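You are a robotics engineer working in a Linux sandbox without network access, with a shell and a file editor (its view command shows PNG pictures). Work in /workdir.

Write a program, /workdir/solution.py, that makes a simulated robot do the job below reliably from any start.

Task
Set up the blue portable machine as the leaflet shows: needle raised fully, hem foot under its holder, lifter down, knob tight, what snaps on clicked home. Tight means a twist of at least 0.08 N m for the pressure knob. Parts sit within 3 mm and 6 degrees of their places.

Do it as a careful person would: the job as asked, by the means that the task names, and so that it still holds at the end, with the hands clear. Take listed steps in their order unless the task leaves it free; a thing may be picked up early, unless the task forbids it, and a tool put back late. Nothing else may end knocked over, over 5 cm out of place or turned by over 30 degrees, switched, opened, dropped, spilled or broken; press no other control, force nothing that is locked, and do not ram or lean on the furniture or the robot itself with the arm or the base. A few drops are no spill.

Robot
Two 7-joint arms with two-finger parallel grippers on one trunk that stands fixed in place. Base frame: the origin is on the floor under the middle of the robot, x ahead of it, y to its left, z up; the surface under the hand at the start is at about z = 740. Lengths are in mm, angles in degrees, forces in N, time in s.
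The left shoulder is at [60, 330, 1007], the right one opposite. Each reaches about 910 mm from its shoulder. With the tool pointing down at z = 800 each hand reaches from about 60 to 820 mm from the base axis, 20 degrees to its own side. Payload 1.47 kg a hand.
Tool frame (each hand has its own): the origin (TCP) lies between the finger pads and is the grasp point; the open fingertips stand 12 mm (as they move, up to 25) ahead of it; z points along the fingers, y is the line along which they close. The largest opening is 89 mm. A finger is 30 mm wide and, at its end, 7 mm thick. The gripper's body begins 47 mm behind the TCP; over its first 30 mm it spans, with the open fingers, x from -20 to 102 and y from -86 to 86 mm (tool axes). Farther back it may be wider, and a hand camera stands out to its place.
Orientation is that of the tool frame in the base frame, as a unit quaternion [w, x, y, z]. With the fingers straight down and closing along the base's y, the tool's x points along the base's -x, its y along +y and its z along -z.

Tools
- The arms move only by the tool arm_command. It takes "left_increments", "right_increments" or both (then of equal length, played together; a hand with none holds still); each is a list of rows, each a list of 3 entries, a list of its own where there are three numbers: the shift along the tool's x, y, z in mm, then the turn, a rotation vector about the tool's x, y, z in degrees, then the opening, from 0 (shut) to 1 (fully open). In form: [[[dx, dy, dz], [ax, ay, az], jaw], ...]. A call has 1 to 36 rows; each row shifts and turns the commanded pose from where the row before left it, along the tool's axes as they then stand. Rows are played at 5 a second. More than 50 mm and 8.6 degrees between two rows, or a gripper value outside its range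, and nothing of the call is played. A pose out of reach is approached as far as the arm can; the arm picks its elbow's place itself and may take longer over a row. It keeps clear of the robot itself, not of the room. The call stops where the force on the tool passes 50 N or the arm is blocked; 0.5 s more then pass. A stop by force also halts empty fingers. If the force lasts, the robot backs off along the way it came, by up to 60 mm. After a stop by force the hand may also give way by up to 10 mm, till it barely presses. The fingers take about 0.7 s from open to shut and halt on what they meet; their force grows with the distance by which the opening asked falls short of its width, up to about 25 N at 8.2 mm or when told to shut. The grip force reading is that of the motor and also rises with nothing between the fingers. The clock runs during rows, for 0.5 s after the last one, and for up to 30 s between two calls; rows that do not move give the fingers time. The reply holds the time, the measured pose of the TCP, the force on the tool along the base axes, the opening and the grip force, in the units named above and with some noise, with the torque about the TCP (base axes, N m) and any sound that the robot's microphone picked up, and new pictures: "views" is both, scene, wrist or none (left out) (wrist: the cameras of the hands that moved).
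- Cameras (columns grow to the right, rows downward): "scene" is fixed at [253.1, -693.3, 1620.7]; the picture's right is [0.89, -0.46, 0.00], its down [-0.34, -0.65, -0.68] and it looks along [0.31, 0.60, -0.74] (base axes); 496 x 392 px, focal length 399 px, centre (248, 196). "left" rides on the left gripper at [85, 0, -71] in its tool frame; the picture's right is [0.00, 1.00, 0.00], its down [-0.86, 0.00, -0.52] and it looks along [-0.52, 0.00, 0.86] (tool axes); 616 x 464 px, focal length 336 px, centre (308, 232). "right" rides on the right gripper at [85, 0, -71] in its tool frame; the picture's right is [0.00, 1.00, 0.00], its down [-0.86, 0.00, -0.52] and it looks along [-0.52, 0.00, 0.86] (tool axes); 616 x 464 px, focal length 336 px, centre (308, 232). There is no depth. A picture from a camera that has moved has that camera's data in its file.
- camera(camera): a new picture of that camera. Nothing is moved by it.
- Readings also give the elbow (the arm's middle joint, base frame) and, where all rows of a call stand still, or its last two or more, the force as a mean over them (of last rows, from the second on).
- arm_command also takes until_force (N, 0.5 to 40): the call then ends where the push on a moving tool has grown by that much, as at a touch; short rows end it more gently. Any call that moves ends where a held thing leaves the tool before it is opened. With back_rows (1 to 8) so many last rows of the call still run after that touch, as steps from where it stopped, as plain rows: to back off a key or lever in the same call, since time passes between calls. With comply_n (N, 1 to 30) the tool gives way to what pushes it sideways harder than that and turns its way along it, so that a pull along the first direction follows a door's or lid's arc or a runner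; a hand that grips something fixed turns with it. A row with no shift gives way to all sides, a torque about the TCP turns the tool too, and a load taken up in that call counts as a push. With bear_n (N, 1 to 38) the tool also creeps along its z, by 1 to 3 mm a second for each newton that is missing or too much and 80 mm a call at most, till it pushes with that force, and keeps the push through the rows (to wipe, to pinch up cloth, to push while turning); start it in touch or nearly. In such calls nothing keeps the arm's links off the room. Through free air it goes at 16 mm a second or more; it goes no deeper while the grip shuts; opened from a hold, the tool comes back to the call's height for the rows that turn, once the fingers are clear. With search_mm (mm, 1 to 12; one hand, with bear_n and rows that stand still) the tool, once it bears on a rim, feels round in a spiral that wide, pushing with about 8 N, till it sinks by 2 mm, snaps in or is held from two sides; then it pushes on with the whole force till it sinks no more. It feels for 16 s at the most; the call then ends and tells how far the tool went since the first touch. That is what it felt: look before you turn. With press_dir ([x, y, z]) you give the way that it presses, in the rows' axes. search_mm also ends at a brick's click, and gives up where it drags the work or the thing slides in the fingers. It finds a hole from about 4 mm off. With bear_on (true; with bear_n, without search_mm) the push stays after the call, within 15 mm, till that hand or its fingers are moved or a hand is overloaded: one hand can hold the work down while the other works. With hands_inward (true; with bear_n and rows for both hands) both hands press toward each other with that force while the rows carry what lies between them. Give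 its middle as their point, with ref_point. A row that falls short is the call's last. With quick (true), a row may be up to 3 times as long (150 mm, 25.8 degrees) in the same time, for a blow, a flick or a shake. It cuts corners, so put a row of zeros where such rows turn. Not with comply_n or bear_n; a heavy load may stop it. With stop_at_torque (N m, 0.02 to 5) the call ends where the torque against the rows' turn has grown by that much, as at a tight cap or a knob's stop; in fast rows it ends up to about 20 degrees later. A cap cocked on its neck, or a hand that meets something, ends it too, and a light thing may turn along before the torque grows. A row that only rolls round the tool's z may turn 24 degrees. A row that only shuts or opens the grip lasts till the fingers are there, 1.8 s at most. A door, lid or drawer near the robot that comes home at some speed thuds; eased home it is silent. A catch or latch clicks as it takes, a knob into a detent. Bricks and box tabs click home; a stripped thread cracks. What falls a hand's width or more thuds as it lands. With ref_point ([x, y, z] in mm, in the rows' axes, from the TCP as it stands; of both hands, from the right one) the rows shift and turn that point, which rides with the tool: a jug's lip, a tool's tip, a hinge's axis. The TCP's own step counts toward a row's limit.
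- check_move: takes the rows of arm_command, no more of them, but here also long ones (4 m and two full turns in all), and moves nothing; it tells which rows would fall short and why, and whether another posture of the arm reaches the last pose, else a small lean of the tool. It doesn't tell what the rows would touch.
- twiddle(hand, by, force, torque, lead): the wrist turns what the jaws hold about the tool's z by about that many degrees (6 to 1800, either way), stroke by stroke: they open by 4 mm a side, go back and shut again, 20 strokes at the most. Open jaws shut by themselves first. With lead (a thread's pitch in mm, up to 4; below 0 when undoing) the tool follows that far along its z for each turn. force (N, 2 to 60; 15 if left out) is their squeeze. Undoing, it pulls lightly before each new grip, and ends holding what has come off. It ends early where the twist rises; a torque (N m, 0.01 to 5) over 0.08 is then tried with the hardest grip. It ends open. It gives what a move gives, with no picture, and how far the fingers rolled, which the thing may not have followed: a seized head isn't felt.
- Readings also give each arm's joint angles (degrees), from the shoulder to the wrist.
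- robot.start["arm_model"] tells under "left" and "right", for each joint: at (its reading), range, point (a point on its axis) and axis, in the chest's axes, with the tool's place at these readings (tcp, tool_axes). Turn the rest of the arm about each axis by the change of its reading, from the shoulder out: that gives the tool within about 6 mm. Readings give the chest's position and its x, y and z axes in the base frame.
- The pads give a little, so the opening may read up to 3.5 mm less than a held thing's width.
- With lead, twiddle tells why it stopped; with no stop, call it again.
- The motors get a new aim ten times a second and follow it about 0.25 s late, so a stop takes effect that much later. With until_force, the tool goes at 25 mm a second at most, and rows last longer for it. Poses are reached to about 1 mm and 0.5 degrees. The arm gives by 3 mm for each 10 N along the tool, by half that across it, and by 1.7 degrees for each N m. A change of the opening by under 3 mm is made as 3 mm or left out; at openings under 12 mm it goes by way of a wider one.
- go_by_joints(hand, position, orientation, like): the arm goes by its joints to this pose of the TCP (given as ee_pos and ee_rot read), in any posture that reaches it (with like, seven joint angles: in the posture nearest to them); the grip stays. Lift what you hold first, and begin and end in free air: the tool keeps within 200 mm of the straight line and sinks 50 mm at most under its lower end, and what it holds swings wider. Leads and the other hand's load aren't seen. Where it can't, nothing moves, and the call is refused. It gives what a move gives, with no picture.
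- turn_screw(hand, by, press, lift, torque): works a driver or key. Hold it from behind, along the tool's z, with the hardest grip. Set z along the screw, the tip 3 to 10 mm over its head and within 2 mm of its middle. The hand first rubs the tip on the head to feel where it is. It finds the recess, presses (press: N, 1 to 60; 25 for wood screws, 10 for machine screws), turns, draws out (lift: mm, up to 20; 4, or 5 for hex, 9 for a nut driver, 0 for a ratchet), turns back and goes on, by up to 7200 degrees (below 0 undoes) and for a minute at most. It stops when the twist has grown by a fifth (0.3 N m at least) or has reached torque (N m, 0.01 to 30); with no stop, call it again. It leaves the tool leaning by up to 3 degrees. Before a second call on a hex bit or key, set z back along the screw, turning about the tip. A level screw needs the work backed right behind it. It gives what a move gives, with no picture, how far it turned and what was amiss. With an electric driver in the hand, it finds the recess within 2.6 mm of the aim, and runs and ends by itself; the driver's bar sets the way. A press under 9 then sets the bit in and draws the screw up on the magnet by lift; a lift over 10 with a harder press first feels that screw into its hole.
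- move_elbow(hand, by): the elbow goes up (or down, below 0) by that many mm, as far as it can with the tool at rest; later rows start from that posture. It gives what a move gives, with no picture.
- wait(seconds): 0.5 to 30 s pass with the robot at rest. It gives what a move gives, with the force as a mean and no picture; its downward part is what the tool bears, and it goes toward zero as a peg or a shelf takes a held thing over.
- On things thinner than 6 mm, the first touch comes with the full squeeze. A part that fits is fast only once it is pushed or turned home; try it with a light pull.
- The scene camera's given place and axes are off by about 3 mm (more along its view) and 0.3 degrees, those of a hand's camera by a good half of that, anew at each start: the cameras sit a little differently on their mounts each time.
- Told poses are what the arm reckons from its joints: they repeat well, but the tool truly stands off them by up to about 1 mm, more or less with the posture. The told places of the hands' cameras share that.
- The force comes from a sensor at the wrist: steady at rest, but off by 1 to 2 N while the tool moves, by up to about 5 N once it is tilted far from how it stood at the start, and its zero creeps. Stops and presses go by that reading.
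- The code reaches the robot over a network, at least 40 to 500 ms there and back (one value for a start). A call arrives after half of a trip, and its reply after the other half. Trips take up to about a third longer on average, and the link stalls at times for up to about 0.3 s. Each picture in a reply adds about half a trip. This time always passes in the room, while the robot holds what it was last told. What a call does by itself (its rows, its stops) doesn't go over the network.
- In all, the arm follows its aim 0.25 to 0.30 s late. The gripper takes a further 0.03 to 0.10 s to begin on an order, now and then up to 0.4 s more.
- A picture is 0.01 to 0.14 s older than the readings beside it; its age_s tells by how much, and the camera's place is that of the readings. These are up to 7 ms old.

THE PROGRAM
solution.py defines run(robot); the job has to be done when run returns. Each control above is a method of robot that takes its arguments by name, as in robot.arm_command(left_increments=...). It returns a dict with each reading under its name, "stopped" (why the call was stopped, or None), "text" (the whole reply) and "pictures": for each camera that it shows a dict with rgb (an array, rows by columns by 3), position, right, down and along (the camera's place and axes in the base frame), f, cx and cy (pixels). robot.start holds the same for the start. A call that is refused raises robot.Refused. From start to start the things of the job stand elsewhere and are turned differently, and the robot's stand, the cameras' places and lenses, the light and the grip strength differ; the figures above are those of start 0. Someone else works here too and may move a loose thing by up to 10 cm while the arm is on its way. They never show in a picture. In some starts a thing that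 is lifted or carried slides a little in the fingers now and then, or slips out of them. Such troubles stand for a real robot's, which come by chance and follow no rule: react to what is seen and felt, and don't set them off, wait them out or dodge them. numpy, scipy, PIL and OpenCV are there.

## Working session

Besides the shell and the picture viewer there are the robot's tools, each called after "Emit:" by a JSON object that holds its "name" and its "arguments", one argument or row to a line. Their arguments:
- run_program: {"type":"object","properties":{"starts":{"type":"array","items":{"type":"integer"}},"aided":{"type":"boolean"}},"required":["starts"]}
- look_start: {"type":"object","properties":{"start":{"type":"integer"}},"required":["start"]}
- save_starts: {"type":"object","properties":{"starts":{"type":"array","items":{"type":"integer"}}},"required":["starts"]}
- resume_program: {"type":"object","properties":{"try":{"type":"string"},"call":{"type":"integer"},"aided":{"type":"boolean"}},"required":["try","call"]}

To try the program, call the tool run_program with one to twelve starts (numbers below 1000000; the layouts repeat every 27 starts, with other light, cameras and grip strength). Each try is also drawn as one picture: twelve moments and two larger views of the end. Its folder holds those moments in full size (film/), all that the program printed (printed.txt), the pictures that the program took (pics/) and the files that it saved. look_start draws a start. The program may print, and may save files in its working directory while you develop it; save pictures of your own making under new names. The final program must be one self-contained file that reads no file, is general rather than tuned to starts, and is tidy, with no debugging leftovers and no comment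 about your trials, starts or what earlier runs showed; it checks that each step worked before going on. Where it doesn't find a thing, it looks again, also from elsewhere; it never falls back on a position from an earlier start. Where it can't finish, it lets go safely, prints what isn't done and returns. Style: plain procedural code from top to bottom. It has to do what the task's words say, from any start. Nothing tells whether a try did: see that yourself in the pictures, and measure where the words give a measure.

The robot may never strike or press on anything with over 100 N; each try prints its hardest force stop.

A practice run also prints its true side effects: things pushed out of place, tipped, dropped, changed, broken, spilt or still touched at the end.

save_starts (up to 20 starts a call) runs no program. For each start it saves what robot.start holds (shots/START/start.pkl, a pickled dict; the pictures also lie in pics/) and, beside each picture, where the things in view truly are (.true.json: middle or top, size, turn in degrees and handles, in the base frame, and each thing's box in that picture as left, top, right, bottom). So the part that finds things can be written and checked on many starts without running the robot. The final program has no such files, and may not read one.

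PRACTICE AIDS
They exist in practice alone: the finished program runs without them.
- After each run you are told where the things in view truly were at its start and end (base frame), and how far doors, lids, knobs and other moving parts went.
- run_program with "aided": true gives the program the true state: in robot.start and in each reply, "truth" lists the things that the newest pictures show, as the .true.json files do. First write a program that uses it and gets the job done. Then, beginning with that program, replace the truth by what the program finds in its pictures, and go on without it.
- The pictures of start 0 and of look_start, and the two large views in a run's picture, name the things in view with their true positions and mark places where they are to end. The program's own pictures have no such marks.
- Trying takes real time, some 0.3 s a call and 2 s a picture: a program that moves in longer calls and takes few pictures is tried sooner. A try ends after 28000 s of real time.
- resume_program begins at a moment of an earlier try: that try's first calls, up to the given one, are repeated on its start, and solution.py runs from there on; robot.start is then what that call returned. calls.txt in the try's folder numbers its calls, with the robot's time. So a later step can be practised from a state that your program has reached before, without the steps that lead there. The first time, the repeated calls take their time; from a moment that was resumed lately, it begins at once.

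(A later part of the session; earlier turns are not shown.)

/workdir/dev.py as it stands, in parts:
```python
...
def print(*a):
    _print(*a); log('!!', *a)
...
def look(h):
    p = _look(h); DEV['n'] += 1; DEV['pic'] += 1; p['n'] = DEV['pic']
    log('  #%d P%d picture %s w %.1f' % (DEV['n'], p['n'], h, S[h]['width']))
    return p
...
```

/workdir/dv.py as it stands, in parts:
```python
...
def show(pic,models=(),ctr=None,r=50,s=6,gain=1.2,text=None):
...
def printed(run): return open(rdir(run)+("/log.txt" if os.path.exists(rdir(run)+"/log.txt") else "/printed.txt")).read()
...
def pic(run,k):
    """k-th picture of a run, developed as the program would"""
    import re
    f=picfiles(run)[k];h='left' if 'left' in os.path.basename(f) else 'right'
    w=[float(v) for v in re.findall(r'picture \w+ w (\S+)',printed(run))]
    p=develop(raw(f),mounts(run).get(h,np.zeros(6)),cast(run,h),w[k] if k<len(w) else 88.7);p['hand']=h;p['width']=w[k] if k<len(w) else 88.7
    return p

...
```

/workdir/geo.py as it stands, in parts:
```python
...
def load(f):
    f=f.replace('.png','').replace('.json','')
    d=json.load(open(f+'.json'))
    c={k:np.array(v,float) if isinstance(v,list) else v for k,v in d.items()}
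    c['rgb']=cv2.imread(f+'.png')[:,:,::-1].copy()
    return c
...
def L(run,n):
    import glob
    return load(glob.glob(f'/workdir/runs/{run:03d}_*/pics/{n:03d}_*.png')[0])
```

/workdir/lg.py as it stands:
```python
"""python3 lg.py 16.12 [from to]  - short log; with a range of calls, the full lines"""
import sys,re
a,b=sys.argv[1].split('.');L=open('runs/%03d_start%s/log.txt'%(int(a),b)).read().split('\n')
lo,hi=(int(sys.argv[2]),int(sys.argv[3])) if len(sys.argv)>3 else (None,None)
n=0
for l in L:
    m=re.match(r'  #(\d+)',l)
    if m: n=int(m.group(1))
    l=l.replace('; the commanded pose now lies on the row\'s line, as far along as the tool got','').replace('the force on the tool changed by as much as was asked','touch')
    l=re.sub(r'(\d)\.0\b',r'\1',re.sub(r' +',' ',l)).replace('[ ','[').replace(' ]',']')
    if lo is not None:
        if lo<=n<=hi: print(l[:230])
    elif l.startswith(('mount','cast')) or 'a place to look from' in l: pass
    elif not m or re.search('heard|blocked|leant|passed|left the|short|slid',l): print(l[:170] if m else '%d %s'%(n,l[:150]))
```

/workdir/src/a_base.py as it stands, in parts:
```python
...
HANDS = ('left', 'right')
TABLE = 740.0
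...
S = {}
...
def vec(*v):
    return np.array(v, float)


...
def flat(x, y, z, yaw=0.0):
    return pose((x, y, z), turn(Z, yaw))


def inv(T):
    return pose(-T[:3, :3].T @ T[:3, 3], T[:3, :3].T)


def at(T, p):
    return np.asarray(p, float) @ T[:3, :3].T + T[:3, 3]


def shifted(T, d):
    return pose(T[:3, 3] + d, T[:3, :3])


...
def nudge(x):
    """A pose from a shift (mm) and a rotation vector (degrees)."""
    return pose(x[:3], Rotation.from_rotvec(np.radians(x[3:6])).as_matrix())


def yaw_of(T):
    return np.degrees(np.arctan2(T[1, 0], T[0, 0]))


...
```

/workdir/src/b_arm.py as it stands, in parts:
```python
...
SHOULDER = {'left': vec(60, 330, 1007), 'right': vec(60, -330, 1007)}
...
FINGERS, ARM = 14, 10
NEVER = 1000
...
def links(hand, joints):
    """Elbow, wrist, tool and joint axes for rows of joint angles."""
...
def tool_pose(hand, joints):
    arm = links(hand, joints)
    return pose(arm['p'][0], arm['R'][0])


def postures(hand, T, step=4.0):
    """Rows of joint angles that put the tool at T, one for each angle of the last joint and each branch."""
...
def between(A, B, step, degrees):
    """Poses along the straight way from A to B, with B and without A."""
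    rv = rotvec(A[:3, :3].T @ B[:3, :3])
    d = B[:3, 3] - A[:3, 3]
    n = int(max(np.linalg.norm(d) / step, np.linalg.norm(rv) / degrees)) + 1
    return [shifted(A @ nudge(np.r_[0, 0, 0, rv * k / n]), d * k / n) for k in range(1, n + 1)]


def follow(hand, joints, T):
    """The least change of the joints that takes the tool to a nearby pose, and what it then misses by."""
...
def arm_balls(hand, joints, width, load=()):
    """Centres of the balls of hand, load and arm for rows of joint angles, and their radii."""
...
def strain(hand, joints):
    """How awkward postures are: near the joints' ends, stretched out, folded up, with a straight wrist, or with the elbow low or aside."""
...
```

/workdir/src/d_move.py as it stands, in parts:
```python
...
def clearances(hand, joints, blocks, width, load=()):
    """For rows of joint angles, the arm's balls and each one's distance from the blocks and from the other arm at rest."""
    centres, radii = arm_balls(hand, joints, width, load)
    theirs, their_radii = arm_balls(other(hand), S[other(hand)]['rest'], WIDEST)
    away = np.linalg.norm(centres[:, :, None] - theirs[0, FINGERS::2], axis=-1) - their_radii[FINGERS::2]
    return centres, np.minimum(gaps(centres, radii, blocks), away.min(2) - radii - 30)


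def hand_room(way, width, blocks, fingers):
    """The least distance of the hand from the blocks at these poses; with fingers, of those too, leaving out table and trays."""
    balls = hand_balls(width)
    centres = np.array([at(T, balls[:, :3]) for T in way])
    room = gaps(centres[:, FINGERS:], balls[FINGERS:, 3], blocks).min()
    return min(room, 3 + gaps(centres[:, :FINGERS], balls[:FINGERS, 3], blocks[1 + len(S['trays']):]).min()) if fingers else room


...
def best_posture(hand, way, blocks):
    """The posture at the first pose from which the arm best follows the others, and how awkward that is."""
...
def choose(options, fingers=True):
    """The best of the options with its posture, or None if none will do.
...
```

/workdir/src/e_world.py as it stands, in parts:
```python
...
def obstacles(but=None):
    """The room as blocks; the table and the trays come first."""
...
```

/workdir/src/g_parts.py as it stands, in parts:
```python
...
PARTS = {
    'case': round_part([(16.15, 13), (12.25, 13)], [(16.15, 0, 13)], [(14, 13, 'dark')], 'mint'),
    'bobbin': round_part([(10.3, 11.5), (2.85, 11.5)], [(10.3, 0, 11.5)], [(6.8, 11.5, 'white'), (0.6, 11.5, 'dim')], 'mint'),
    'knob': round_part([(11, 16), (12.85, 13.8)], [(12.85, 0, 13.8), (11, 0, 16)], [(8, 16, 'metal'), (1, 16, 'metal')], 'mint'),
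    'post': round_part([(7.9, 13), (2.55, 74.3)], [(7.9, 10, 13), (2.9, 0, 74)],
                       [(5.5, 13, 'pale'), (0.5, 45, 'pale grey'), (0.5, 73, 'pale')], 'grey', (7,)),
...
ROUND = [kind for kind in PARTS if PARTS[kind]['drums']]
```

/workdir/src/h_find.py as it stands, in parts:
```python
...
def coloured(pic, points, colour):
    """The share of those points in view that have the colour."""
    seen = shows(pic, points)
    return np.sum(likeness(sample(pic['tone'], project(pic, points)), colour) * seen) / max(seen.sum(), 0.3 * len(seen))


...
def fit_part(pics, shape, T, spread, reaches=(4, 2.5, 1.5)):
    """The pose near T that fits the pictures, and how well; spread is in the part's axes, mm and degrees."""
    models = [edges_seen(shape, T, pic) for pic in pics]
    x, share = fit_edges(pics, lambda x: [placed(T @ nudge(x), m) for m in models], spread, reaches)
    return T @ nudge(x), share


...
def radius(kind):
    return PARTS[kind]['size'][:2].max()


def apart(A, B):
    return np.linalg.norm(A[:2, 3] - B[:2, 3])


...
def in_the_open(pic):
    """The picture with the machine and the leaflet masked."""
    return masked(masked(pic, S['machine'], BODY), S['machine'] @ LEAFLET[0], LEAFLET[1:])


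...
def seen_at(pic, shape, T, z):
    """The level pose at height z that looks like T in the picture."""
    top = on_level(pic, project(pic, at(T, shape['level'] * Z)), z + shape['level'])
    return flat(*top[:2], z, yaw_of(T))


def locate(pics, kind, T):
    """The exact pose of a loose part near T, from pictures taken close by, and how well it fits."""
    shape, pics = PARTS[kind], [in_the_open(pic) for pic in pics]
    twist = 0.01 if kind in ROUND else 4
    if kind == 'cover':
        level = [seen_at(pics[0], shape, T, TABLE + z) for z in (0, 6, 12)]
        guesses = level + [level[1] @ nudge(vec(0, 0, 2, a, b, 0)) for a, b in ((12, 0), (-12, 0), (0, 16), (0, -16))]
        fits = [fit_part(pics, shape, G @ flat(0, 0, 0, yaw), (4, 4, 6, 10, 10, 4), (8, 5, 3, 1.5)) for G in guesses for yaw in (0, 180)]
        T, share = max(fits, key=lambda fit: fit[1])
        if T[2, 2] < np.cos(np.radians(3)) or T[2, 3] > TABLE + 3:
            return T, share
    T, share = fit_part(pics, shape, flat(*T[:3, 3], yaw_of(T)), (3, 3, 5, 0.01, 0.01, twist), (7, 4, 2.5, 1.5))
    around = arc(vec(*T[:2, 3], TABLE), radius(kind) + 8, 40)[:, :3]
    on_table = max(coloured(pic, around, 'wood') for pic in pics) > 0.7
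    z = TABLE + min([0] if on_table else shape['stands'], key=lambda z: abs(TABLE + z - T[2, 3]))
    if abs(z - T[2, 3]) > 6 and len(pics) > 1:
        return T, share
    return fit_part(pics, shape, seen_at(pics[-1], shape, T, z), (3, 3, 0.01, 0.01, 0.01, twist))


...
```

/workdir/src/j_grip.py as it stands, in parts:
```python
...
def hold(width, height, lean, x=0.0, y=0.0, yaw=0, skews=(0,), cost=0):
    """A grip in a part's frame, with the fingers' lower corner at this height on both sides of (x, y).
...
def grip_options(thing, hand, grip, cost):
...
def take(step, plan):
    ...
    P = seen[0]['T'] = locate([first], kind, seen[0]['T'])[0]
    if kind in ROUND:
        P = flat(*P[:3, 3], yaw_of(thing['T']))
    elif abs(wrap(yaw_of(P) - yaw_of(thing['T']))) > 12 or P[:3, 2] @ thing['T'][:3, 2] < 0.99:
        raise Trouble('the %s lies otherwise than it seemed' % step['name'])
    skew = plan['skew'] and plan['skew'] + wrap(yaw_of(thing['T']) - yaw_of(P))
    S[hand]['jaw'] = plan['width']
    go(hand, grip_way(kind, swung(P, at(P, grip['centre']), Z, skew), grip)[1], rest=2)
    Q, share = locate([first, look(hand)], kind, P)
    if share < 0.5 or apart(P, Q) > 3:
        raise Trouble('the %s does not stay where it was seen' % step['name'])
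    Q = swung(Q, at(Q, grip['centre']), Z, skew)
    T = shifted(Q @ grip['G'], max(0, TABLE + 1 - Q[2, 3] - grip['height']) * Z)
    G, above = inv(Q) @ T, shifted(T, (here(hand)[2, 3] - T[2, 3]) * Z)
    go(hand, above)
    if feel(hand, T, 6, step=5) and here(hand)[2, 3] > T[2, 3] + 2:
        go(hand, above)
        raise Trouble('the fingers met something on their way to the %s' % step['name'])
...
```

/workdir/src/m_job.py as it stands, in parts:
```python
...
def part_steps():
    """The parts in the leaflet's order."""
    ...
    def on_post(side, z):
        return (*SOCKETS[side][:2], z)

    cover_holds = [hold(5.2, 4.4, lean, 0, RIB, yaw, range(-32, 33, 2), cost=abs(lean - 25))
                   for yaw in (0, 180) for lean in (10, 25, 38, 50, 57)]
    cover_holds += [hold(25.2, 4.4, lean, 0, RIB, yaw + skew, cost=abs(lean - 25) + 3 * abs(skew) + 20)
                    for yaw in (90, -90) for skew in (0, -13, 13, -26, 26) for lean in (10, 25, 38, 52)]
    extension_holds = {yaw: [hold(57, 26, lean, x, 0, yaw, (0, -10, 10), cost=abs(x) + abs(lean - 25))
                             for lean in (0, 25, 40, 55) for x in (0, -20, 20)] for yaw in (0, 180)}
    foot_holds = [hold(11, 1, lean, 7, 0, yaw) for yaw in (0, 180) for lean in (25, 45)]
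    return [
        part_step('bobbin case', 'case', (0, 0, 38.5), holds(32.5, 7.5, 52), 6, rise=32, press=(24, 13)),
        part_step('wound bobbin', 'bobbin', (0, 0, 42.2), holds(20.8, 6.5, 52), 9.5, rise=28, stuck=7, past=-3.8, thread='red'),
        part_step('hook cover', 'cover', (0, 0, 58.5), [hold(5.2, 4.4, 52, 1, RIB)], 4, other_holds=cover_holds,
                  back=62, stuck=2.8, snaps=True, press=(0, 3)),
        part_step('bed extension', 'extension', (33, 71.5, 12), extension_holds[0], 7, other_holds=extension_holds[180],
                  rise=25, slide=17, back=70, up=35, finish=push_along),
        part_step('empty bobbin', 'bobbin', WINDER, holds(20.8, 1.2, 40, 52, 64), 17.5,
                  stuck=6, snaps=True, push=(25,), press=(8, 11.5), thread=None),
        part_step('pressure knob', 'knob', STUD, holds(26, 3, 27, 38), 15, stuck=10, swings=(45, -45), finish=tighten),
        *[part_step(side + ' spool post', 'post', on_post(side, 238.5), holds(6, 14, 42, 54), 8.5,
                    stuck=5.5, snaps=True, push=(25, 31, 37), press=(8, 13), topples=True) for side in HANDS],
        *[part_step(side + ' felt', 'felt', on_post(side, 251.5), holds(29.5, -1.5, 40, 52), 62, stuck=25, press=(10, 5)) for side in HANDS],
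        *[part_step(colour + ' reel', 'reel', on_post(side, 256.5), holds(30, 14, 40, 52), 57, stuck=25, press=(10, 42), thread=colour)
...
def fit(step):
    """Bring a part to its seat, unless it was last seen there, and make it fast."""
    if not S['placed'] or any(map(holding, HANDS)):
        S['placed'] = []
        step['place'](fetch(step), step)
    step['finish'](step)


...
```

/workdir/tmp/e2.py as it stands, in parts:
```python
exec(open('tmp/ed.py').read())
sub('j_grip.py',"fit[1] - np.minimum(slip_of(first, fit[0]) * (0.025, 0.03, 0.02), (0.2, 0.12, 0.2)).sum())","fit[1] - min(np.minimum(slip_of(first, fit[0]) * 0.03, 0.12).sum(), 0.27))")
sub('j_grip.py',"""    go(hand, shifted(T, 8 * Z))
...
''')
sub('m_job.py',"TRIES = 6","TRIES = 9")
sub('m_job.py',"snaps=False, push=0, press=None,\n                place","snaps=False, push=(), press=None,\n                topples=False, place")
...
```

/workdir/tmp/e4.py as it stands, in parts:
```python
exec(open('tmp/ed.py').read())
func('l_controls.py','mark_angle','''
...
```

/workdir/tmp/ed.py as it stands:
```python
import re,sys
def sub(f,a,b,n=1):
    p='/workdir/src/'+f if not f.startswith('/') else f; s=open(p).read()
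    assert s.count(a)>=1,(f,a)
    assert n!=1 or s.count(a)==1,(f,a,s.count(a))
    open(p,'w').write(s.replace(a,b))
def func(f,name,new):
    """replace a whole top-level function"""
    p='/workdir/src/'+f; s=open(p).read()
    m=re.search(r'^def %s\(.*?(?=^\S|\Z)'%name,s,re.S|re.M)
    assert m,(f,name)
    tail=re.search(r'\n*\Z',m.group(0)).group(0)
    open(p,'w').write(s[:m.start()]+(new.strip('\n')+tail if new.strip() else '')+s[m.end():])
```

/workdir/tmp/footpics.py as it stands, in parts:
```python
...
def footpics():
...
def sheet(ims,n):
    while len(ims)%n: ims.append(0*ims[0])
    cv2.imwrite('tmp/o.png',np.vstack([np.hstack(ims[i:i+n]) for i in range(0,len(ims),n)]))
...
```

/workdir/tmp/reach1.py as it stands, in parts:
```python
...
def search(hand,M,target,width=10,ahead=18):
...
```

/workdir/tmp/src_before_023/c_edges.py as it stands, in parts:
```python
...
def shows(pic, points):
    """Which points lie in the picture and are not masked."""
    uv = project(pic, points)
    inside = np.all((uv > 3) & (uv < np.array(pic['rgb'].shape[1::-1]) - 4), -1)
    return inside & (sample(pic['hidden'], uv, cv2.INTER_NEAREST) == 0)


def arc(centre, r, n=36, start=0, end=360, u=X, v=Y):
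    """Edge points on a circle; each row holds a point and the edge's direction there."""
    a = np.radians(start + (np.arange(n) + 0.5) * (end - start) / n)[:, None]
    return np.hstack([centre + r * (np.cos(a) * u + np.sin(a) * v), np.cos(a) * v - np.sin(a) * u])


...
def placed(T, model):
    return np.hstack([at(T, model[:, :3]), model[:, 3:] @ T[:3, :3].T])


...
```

```bash
cd /workdir; for s in 2 5 13 8 1; do echo "-- $s"; python3 lg.py 33.$s | sed -n '/fit hook cover/,/fit bed ext/p' | grep "held\|height\|inspect\|w [0-9]\.[0-9] until_force=6" | cut -c1-120 | tail -7; done; cat > tmp/t8.py <<'EOF'
from dv import *
S.update(pickle.load(open('runs/033_start17/state_0759.pkl','rb')))
q=np.array([[63, -34, -93, 160, 145, 34, 161.]])
T=tool_pose('left',q[0]); q2=q
for P in between(T,shifted(T,-47*Z),20,10): q2,_=follow('left',q2,P)
c,r=arm_balls('left',q2,20); print(np.c_[c[0,-ARM:],r[-ARM:],clearances('left',q2,obstacles(),20)[1][0,-ARM:]].round(), q2)
EOF
python3 tmp/t8.py; sed -n '770,775p' runs/033_start17/calls.txt | cut -c1-300
```

```text
-- 2
128 held moved [1.2 -0.4 -6.9 -0.3 -0. 0.1] 1.00
131 held moved [1.1 -0.3 -7. -0.2 -0. 0.4] 0.97
133  height 7.3
134  height 0.2
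134  height 0.2
139 inspect [0.1 -0.3 1.5 0.7 1. 0.2] 0.96
146 inspect [0.4 -0. 1.4 0.1 1. 0.1] 0.96
-- 5
128 held moved [0.2 0.2 -8.1 0.3 0. 0.4] 0.88
131 held moved [0.4 -0.1 -7.1 -0.1 0. -0.] 1.00
134  height 7
135  height -0.6
135  height -0.6
140 inspect [-0. 0. 1. -0.3 0.4 -0.2] 1.00
149 inspect [0.2 0.1 1.2 0.3 1. 0.] 0.96
-- 13
125 held moved [6.2 -0.2 1.3 -0.3 -4. 0.2] 0.91
128 held moved [6.3 0.4 -0.4 0.4 -6. 0.] 0.97
130  height 7.2
131  height -0.2
131  height -0.2
137 inspect [-0.1 -0.3 1.6 0.7 0.8 0.3] 0.96
144 inspect [0. -0.1 1.4 0.4 1. 0.1] 0.96
-- 8
146 held moved [0.3 0.1 -0. 0.2 -0. -0.] 0.91
149 held moved [0.4 0.2 0. 0.2 0. 0.] 0.94
153  height 7
154  height 0.4
154  height 0.4
159 inspect [0.3 -0.3 2.7 -0.1 -1.8 -0.2] 0.93
166 inspect [0.3 -0.2 2.5 -0.5 -1.7 -0.2] 0.96
-- 1
133  height 7.9
134  height 3.3
136  height 0.5
138  height 0.5
138  height 0.5
143 inspect [0. -0.2 1.6 0.7 1.4 0.4] 0.98
151 inspect [0.2 -0.1 1.3 0.3 1.2 0.1] 0.98
[[ 280.  421.  869.   48.   81.]
 [ 243.  428.  883.   52.   91.]
 [ 272.  454.  949.   58.  131.]
 [ 270.  403.  970.   46.  183.]
 [ 245.  418. 1023.   38.  186.]
 [ 223.  459. 1060.   42.  142.]
 [ 206.  503. 1087.   54.   86.]
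 [ 182.  534. 1133.   60.   49.]
 [ 153.  559. 1192.   78.    6.]
 [  74.  527. 1230.   92.   24.]] [[  80.14  -36.45 -114.24  158.08  141.94   42.14  156.35]]
770 1156.9 s camera
771 1157.8 s arm_command
772 1159.7 s arm_command
773 1160.5 s arm_command
774 1163.0 s arm_command
775 1167.0 s go_by_joints
```

```bash
cd /workdir; python3 lg.py 33.3 829 857 | cut -c1-130 | grep -v "travel"; cat > tmp/t9.py <<'EOF'
exec(open('tmp/footpics.py').read())
ims=[]
for k in (96,97):
    p=pic('33.3',k); P=flat(527.5,425.5,756,-10); ims.append(show(p,[placed(P,PARTS['foot']['edges'])],r=70,s=2.5,text=k))
for r,k,lean in (('33.3',98,67),('33.3',105,69)):
    p=pic(r,k); P=p['tool']@inv(hold(11,1,lean,2)['G']); ims.append(show(p,[placed(P,PARTS['foot']['edges'])],r=70,s=2.5,text=k))
sheet(ims,4)
EOF
python3 tmp/t9.py
```

```text
 #829 t1435 r [643.2 -148.7 963.9] F [-0.4 0.1 -0.9] tz 0.02 w 88.9 
===== fit hem foot call 829 t 1435 cpu 98
 #831 t1440 r [493.8 -184.4 978.4] F [-0.3 0.4 -0.1] tz 0.04 w 88.9 
 #832 t1444 r [380.6 -315.5 1279.4] F [-0.3 0.8 -0.6] tz 0.03 w 88.9 
 #833 t1446 r [440.3 -312.5 1130.1] F [-0.4 0.5 -0.1] tz 0.03 w 88.9 
 #835 t1450 l [440.9 438.2 848.] F [1.9 -1.5 -1.] tz 0.01 w 36.9 
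 #836 t1451 l [440.7 438.8 807.5] F [1.8 -1.6 -0.9] tz 0.01 w 36.9 
 #837 t1453 l [440.7 438.6 807.7] F [1.8 -1.6 -0.9] tz 0.00 w 88.4 
begin_at the hem foot 0.7s ('left', 'cost 244', 'head -9 lean 66', [-51, 44, 5, 160, -50, -78, -22])
 #838 t1454 l [440.7 438.6 807.7] F [1.8 -1.6 -0.9] tz 0.00 w 88.4 
 #839 P96 picture left w 88.4
notice 1.9s foot(528,424,753|-8 0.79)
locate foot [536.8 423.6 744. -0. -0. -8.] 0.87 
 #840 t1459 l [521.7 425.4 784.6] F [1.7 -1.5 -1.] tz 0.01 w 23.1 
 #841 t1460 l [521.5 425.6 784.6] F [1.8 -1.5 -0.9] tz 0.02 w 23.1 
 #842 P97 picture left w 23.1
locate foot [537. 423.5 744. -0. -0. -8.4] 0.66 
 #843 t1461 l [521.5 425.6 784.6] F [1.8 -1.5 -1.] tz 0.01 w 23.1 
 #844 t1463 l [521.6 426.5 768.1] F [1.8 -1.5 -1.1] tz 0.01 w 23.1 until_force=6 
 #845 t1464 l [522.1 425.8 767.7] F [1.9 -1.7 -0.5] tz 0.00 w 23.7 until_force=3 stopped in row 2 (left hand): touch
 #846 t1466 l [521.2 425.8 767.8] F [1.8 -1.6 -1.1] tz 0.01 w 23.1 
 #847 t1467 l [521.3 425.8 768.8] F [1.9 -1.6 -1.1] tz 0.01 w 23.1 
 #848 t1468 l [522.1 425.3 769.] F [1.7 -1.6 -1.] tz 0.00 w 23.1 
 #849 t1469 l [521.2 425.9 768.9] F [1.9 -1.5 -1.1] tz 0.02 w 23.1 
 #850 t1470 l [521.5 425.8 767.8] F [1.9 -1.6 -1.] tz 0.02 w 23.1 
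 #851 t1472 l [521.5 425.9 767.8] F [1.9 -1.5 -1.] tz 0.02 w 14.3 
 #852 t1474 l [521.4 426.2 788.5] F [1.7 -1.7 -1.4] tz 0.01 w 14.3 
 #853 t1475 l [521.5 425.4 813.7] F [1.9 -1.6 -1.2] tz 0.01 w 14.3 
 #855 t1480 l [524.7 166. 891.3] F [1.9 -1.6 -1.5] tz 0.03 w 14.3 
 #856 t1481 l [609.8 136.7 851.] F [1.6 -1.5 -1.3] tz 0.00 w 14.3 
begin_at the place of the hem foot 0.2s ('left', 'cost 61', 'head 0 lean 67', [36, 39, -1, 132, 39, -59, -6])
 #857 t1482 l [609.8 136.7 851.] F [1.7 -1.6 -1.3] tz 0.01 w 14.3 
```

View /workdir/tmp/o.png

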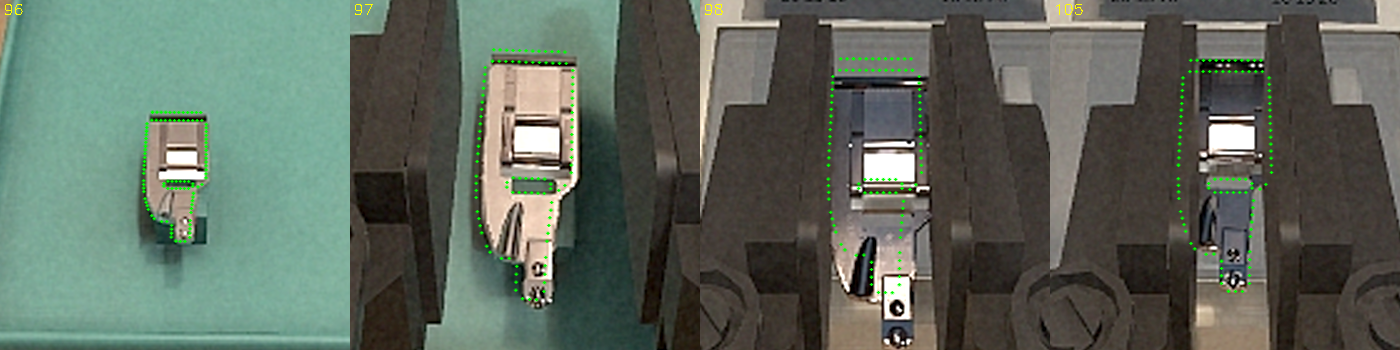

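```bash
cd /workdir; cat > tmp/t7.py <<'EOF'
from dv import *
S.update(pickle.load(open(sorted(glob.glob('runs/033_start5/state*'))[-1],'rb'))); S['setbacks']=0
thing=[t for t in S['things'] if t['kind']=='extension'][0]; T=thing['T']; print(T[:3,3],yaw_of(T),S['machine'][:3,3])
blocks=obstacles(thing); flip=180*(abs(yaw_of(T))>90)
for x in (-20,-48):
  for lean in (10,25,40,55,68):
    row=[]
    for skew in (0,12,24,32,40):
        g=hold(57,26,lean,x*(-1 if flip else 1),0,flip,(skew,))
        o=grip_options(thing,'right',g,0)[0]; way=o['way']
        room=[hand_room([w],o['width'],blocks,True) for w in way]
        c=best_posture('right',way[1:],blocks)[1]
        row.append('%3d %3d %3d|%4d'%(*room,min(c,9999)))
    print(x,lean,'   '.join(row))
EOF
python3 tmp/t7.py
```

```text
[ 806.98 -259.88  741.41] 163.16780755080273 [594.12 -15.3  741.03]
-20 10  38  22  22|1108    40  23  21|1101    39  23  21|1093    38  22  22|1089    38  22  22|1088
-20 25 -13  -4 -25|1172   -13  -6 -28|1158   -13  -6 -28|1147   -13  -4 -25|1146   -10   0 -18|1138
-20 40 -45 -43 -75|1257   -45 -47 -75|1287   -33 -47 -48|1247   -33 -37 -55|1235   -31 -33 -46|1202
-20 55 -54 -59 -64|1243   -54 -59 -64|1216   -54 -44 -49|1201   -35 -58 -46|1217   -42 -39 -38|1170
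-20 68 -38 -62 -62|1195   -38 -62 -67|1165   -42 -60 -60|1165   -44 -47 -47|1137   -38 -31 -31|1140
-48 10  38  -4  -4|1116    41  -2  -4|1112    40  -3  -4|1105    38  -4  -4|1098    37  -3  -3|1096
-48 25 -13 -30 -47|1166   -13 -32 -47|1169   -13 -32 -47|1165   -13 -30 -47|1161   -13 -27 -40|1151
-48 40 -45 -70 -67|1253   -45 -70 -62|1248   -45 -56 -56|1249   -33 -46 -55|1233   -33 -50 -59|1206
-48 55 -54 -57 -68|1178   -54 -52 -66|1150   -54 -52 -69|1148   -51 -51 -60|1148   -38 -48 -46|1157
-48 68 -38 -74 -76|1114   -38 -68 -68|1086   -38 -73 -73|1086   -44 -55 -55|1085   -44 -42 -42|  98
```

```bash
cd /workdir; cat > tmp/t7.py <<'EOF'
from dv import *
S.update(pickle.load(open(sorted(glob.glob('runs/033_start5/state*'))[-1],'rb'))); S['setbacks']=0
thing=[t for t in S['things'] if t['kind']=='extension'][0]; T=thing['T']
blocks=obstacles(thing); flip=180*(abs(yaw_of(T))>90)
for x,h in ((-35,26),(-48,26),(-58,26),(-48,38),(-58,38)):
  for lean in (-5,0,5,10):
    row=[]
    for skew in (0,20):
        g=hold(57,h,lean,x*(-1 if flip else 1),0,flip,(skew,))
        o=grip_options(thing,'right',g,0)[0]; way=o['way']
        room=[hand_room([w],o['width'],blocks,True) for w in way]
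        q=postures('right',way[2]); s='   none      '
        if len(q):
            a=links('right',q); ln=np.linalg.norm(a['wrist']-SHOULDER['right'],axis=1)
            gap=clearances('right',q,blocks,0)[1][:,-ARM:]; st=strain('right',q); k=np.argmax(gap.min(1)-1000*(st>=NEVER))
            s='%4d b%d %4d L%d'%(gap[k].min(),gap[k].argmin(),min(st[k],9999),ln[k])
        row.append('%3d %3d %3d|%s'%(*room,s))
    print(x,h,lean,'   '.join(row))
EOF
python3 tmp/t7.py; sed -n '1,60p' src/b_arm.py | grep -n "wrist" 
```

```text
-35 26 -5  52  30  30|   none          46  33  33|   none      
-35 26 0  68  24  24|   1 b2  302 L644    63  26  26|   1 b2  302 L644
-35 26 5  56  16  16|  -3 b2   85 L629    59  18  18|  -3 b2   82 L628
-35 26 10  38   8   8| -10 b2  115 L613    41   9   7|  -8 b2   65 L610
-48 26 -5  52  18  18|   none          45  21  21|   none      
-48 26 0  68  11  11|   0 b2  236 L634    62  14  14|   0 b2  236 L634
-48 26 5  56   3   3|  -6 b2  133 L617    59   5   5|  -4 b2   28 L616
-48 26 10  38  -4  -4| -11 b2  116 L603    41  -2  -4|  -9 b2  107 L598
-58 26 -5  52   8   8|   4 b2  311 L642    45  11  11|   5 b2  152 L644
-58 26 0  68   2   2|   0 b2  179 L627    62   4   4|   0 b2   89 L627
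-58 26 5  56  -6  -6|  -7 b2   76 L610    60  -3  -3|  -3 b2   30 L609
-58 26 10  38 -13 -13| -14 b2   75 L594    41 -12 -13| -13 b0   21 L587
-48 38 -5  52  18  18|   none          45  21  21|   none      
-48 38 0  68  11  11|  12 b2  115 L635    62  14  14|  12 b2   75 L635
-48 38 5  56   3   3|   1 b2   92 L618    59   5   5|   4 b2  178 L616
-48 38 10  38  -4  -4|  -3 b2  105 L604    41  -2  -2|   0 b2  162 L599
-58 38 -5  52   8   8|  15 b2  148 L643    45  11  11|  16 b2  319 L645
-58 38 0  68   2   2|  10 b2   86 L627    62   4   4|  10 b2  176 L627
-58 38 5  56  -6  -6|   1 b2   71 L611    60  -3  -3|   4 b2   30 L609
-58 38 10  38 -13 -13|  -5 b0   71 L595    41 -12 -12|  -6 b0  126 L589
26:    """Elbow, wrist, tool and joint axes for rows of joint angles."""
34:    wrist = elbow + frames[3] @ FORE
35:    tcp = wrist + frames[5] @ PALM
36:    pivots = [SHOULDER[hand] + 0 * tcp] * 3 + [elbow, wrist, wrist, tcp]
37:    return dict(elbow=elbow, wrist=wrist, p=tcp, R=R @ FLIP, axes=np.stack(axes, 1), pivots=np.stack(pivots, 1))
```

```bash
cd /workdir; cat > tmp/e5.py <<'EOF'
exec(open('tmp/ed.py').read())
sub('m_job.py',"""for x in (0, -20, 20)] for yaw in (0, 180)}
""","""for x in (0, -20, 20)] for yaw in (0, 180)}
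    end_holds = [hold(57, 37, lean, x, 0, yaw, (0, -10, 10, -20, 20), cost=100 + abs(x))
                 for lean in (0, 3, 15, 40, 60) for x in (-46, -36, 36, 46) for yaw in (0, 180)]
""")
sub('m_job.py',"other_holds=extension_holds[180],","other_holds=extension_holds[180] + end_holds,")
func('h_find.py','locate','''
def locate(pics, kind, T):
    """The exact pose of a loose part near T, from pictures taken close by, and how well it fits."""
    shape, pics = PARTS[kind], [in_the_open(pic) for pic in pics]
    twist = 0.01 if kind in ROUND else 4
    if kind == 'cover':
        level = [seen_at(pics[0], shape, T, TABLE + z) for z in (0, 6, 12)]
        guesses = level + [level[1] @ nudge(vec(0, 0, 2, a, b, 0)) for a, b in ((12, 0), (-12, 0), (0, 16), (0, -16))]
        fits = [fit_part(pics, shape, G @ flat(0, 0, 0, yaw), (4, 4, 6, 10, 10, 4), (8, 5, 3, 1.5)) for G in guesses for yaw in (0, 180)]
        T, share = max(fits, key=lambda fit: fit[1])
        if T[2, 2] < np.cos(np.radians(3)) or T[2, 3] > TABLE + 3:
            return T, share
    T, share = fit_part(pics, shape, flat(*T[:3, 3], yaw_of(T)), (3, 3, 5, 0.01, 0.01, twist), (7, 4, 2.5, 1.5))
    around = arc(vec(*T[:2, 3], TABLE), radius(kind) + 8, 40)[:, :3]
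    stands = [0] if max(coloured(pic, around, 'wood') for pic in pics) > 0.7 else shape['stands']
    fits = [fit_part(pics, shape, seen_at(pics[0], shape, T, TABLE + z), (3, 3, 0.01, 0.01, 0.01, twist)) for z in stands]
    best = max(range(len(fits)), key=lambda k: fits[k][1] - 0.12 * k)
    return (T, share) if len(pics) > 1 and share > fits[best][1] + 0.15 else fits[best]
''')
EOF
python3 tmp/e5.py; cat > tmp/t7.py <<'EOF'
from dv import *
import time,re
S.update(pickle.load(open(sorted(glob.glob('runs/033_start5/state*'))[-1],'rb'))); S['setbacks']=0
step={s['name']:s for s in part_steps()}['bed extension']
thing=[t for t in S['things'] if t['kind']=='extension'][0]; T=thing['T']
for d in ((0,0),(4,0),(-4,0),(0,-30),(20,0),(-20,0)):
    thing['T']=shifted(T,vec(*d,-1)); t=time.time()
    p=choose([x for h in HANDS for g in step['holds']+step['other_holds'] for x in grip_options(thing,h,g,0)])
    print(d,p and (p['hand'],round(p['cost']),p['grip']['centre'],p['skew']),'%.0fs'%(time.time()-t))
# locate: old against new on all pick-ups
for d in sorted(glob.glob('runs/033_*')):
    r='33.%s'%d.split('start')[1]; L=printed(r); ls=L.split('\n')
    S['machine']=flat(*eval(re.search(r'machine (\[.*\])',L).group(1)))
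    for i,l in enumerate(ls):
        if l.startswith('locate') and ls[i-1].startswith('notice'):
            kind=l.split()[1]
            j=next((j for j in range(i+1,min(i+8,len(ls))) if ls[j].startswith('locate')),None)
            if j is None or kind=='cover': continue
            ks=[int(re.search(r'P(\d+) pic',x).group(1)) for x in (ls[i-2],ls[j-1]) if 'pic' in x]
            if len(ks)<2: continue
            old=[np.array(re.search(r'\[(.*)\]',x).group(1).split(),float) for x in (l,ls[j])]
            c=[np.array(m,float) for m in re.findall(kind+r'\((-?\d+),(-?\d+),(\d+)\|(-?\d+)',ls[i-1])]
            c=min(c,key=lambda c:np.linalg.norm(c[:2]-old[0][:2]))
            ps=[pic(r,k) for k in ks]
            P,s1=locate(ps[:1],kind,flat(*c)); Q,s2=locate(ps,kind,P)
            if np.abs(Q[:3,3]-old[1][:3]).max()>0.7 or s2<0.6 or apart(P,Q)>1.5: print(r,ks,kind,old[1][:3],ls[j][-6:],P[:3,3],Q[:3,3],'%.2f %.2f'%(s1,s2))
EOF
python3 tmp/t7.py
```

```text
(0, 0) ('right', 410, array([46.,  0.,  0.]), 0) 5s
(4, 0) ('right', 425, array([46.,  0.,  0.]), 10) 5s
(-4, 0) ('right', 405, array([36.,  0.,  0.]), 10) 6s
(0, -30) ('right', 353, array([36.,  0.,  0.]), 0) 5s
(20, 0) None 6s
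(-20, 0) ('right', 439, array([36.,  0.,  0.]), 10) 5s
33.1 [75, 76] cap [ 636.9 -288.4  744. ]  0.31  [ 637.01 -288.48  744.  ] [ 637.  -288.4  744. ] 0.59 0.34
33.10 [54, 55] felt [ 585.8 -314.2  752. ]  0.75  [ 585.54 -314.21  752.  ] [ 586.05 -314.09  750.06] 0.94 0.90
33.13 [22, 23] extension [472.    2.2 740. ]  0.50  [471.99   2.16 740.  ] [472.     2.16 740.  ] 0.95 0.50
33.13 [53, 54] felt [ 542.  -289.3  752. ]  0.66  [ 541.53 -289.25  752.  ] [ 542.08 -289.2   750.08] 0.88 0.89
33.17 [58, 59] felt [ 572.8 -313.9  752. ]  0.63  [ 572.48 -313.45  752.  ] [ 572.97 -313.96  750.04] 0.85 0.80
33.2 [51, 52] felt [ 524.4 -401.6  752. ]  0.74  [ 524.23 -401.19  752.  ] [ 524.53 -401.63  750.56] 0.91 0.87
33.2 [86, 87] foot [475.5 224.3 756. ]  0.77  [484.4  230.74 744.  ] [475.49 224.32 756.  ] 0.87 0.76
33.3 [96, 97] foot [537.  423.5 744. ]  0.66  [536.82 423.6  744.  ] [526.85 424.73 756.  ] 0.87 0.79
33.8 [55, 56] felt [ 557.2 -315.3  752. ]  0.73  [ 556.63 -315.1   752.  ] [ 557.19 -315.33  750.5 ] 0.86 0.89
```

```bash
cd /workdir; python3 - <<'EOF'
exec(open('tmp/ed.py').read())
sub('h_find.py',"""    best = max(range(len(fits)), key=lambda k: fits[k][1] - 0.12 * k)
    return (T, share) if len(pics) > 1 and share > fits[best][1] + 0.15 else fits[best]""",
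"""    Q, best = fits[np.argmax([fit[1] - (0.1 if len(pics) > 1 else 0.4) * k for k, fit in enumerate(fits)])]
    return (T, share) if len(pics) > 1 and share > best + 0.1 and abs(T[2, 3] - Q[2, 3]) > 4 else (Q, best)""")
sub('j_grip.py',"""    Q, share = locate([first, look(hand)], kind, P)
    if share < 0.5 or apart(P, Q) > 3:""","""    second = look(hand)
    Q = locate([first, second], kind, P)[0]
    if fit_part([in_the_open(second)], PARTS[kind], Q, [0.1] * 6, (1.5,))[1] < 0.4:""")
s=open('tmp/t7.py').read()
s=s[:s.index('for d in ((0,0)')]+'import collections; D=collections.defaultdict(list)\n'+s[s.index('# locate'):]
s=s.replace("if j is None or kind=='cover'","if j is None").replace("            if np.abs(Q[:3,3]-old","            s3=fit_part([in_the_open(ps[1])], PARTS[kind], Q, [0.1] * 6, (1.5,))[1]; D[kind].append(round(s3*100))\n            if s3<0.5 or np.abs(Q[:3,3]-old").replace("'%.2f %.2f'%(s1,s2)","'%.2f %.2f %.2f'%(s1,s2,s3)")
open('tmp/t7.py','w').write(s+"\nfor k in D: print(k,sorted(D[k])[:8])\n")
EOF
python3 tmp/t7.py
```

```text
33.1 [75, 76] cap [ 636.9 -288.4  744. ]  0.31  [ 637.01 -288.48  744.  ] [ 635.65 -288.45  749.1 ] 0.59 0.48 0.01
33.13 [22, 23] extension [472.    2.2 740. ]  0.50  [471.99   2.16 740.  ] [472.     2.16 740.  ] 0.95 0.50 0.04
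33.3 [22, 23] cover [844.7  73.6 741.8]  0.92  [844.39  73.33 740.  ] [844.37  73.38 740.  ] 0.97 0.88 0.72
33.3 [96, 97] foot [537.  423.5 744. ]  0.66  [526.95 424.93 756.  ] [526.84 424.73 756.  ] 0.71 0.79 0.85
33.8 [20, 21] cover [483.4 -73.6 740. ]  0.75  [483.3  -73.71 740.  ] [483.39 -73.64 740.  ] 0.87 0.75 0.45
case [77, 79, 86, 86, 88, 88, 89, 90]
bobbin [100, 100, 100, 100, 100, 100, 100, 100]
cover [45, 50, 62, 63, 63, 63, 69, 72]
extension [4, 73, 78, 88, 89, 90, 91, 93]
knob [88, 90, 91, 96, 96, 98, 99, 100]
post [55, 73, 77, 80, 84, 86, 87, 87]
felt [65, 68, 68, 70, 73, 73, 74, 76]
reel [71, 77, 79, 80, 80, 86, 86, 89]
cap [1, 67, 67, 71, 72, 74, 76, 76]
foot [75, 77, 77, 77, 79, 81, 81, 85]
```

```bash
cd /workdir; sed -i 's/\[0.1\] \* 6, (1.5,))\[1\] < 0.4/[0.1] * 6, (1.5,))[1] < 0.3/' src/j_grip.py; python3 lg.py 33.9 120 140 | grep "picture\|#12[0-6]" | cut -c1-100; cat > tmp/t9.py <<'EOF'
exec(open('tmp/footpics.py').read())
S.update(pickle.load(open(sorted(glob.glob('runs/033_start9/state*'))[-1],'rb')))
ims=[]
P=flat(580,147,740,-1)
for k in (19,21):
    p=in_the_open(pic('33.9',k)); im=show(p,[placed(P,PARTS['cover']['edges'])],r=None,s=1,text=k); im[p['hidden']>0]//=2; ims.append(im)
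    print([round(coloured(p,at(P,q[:,:3]),c),2) for q,c in PARTS['cover']['patches']],[round(shows(p,at(P,q[:,:3])).mean(),2) for q,c in PARTS['cover']['patches']])
sheet(ims,2)
EOF
python3 tmp/t9.py
```

```text
 #120 t180 l [692.9 441. 801.8] F [-0.8 0.3 -0.3] tz -0.01 w 6 until_force=6 
 #121 t182 l [692.7 441.3 826.7] F [-1. 0.4 -0.2] tz -0.01 w 6 
 #122 t183 l [604.6 425.2 866.4] F [-0.8 0.1 -0.6] tz -0.01 w 6 travel 
 #123 t186 l [638.3 257.5 920.3] F [-0.9 0.2 -0.6] tz -0.01 w 6 
 #124 t188 l [517.1 135.9 1004.4] F [-0.6 0.2 -0.6] tz -0.01 w 6 
 #125 t189 l [557.6 132.3 940.4] F [-0.6 0.4 -0.7] tz -0.01 w 6 
 #126 t191 l [572.5 114.8 857.6] F [-0.6 0.3 -0.5] tz -0.01 w 0 heard: thud | stopped (left hand): t
 #130 P19 picture left w 0
 #134 P20 picture right w 88.9
 #138 P21 picture left w 0
[np.float64(0.98), np.float64(0.97), np.float64(0.96), np.float64(0.0), np.float64(0.96), np.float64(0.96)] [np.float64(1.0), np.float64(1.0), np.float64(0.75), np.float64(0.0), np.float64(0.92), np.float64(1.0)]
[np.float64(0.93), np.float64(0.91), np.float64(0.98), np.float64(0.0), np.float64(0.98), np.float64(0.98)] [np.float64(1.0), np.float64(1.0), np.float64(0.75), np.float64(0.0), np.float64(0.92), np.float64(1.0)]
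```

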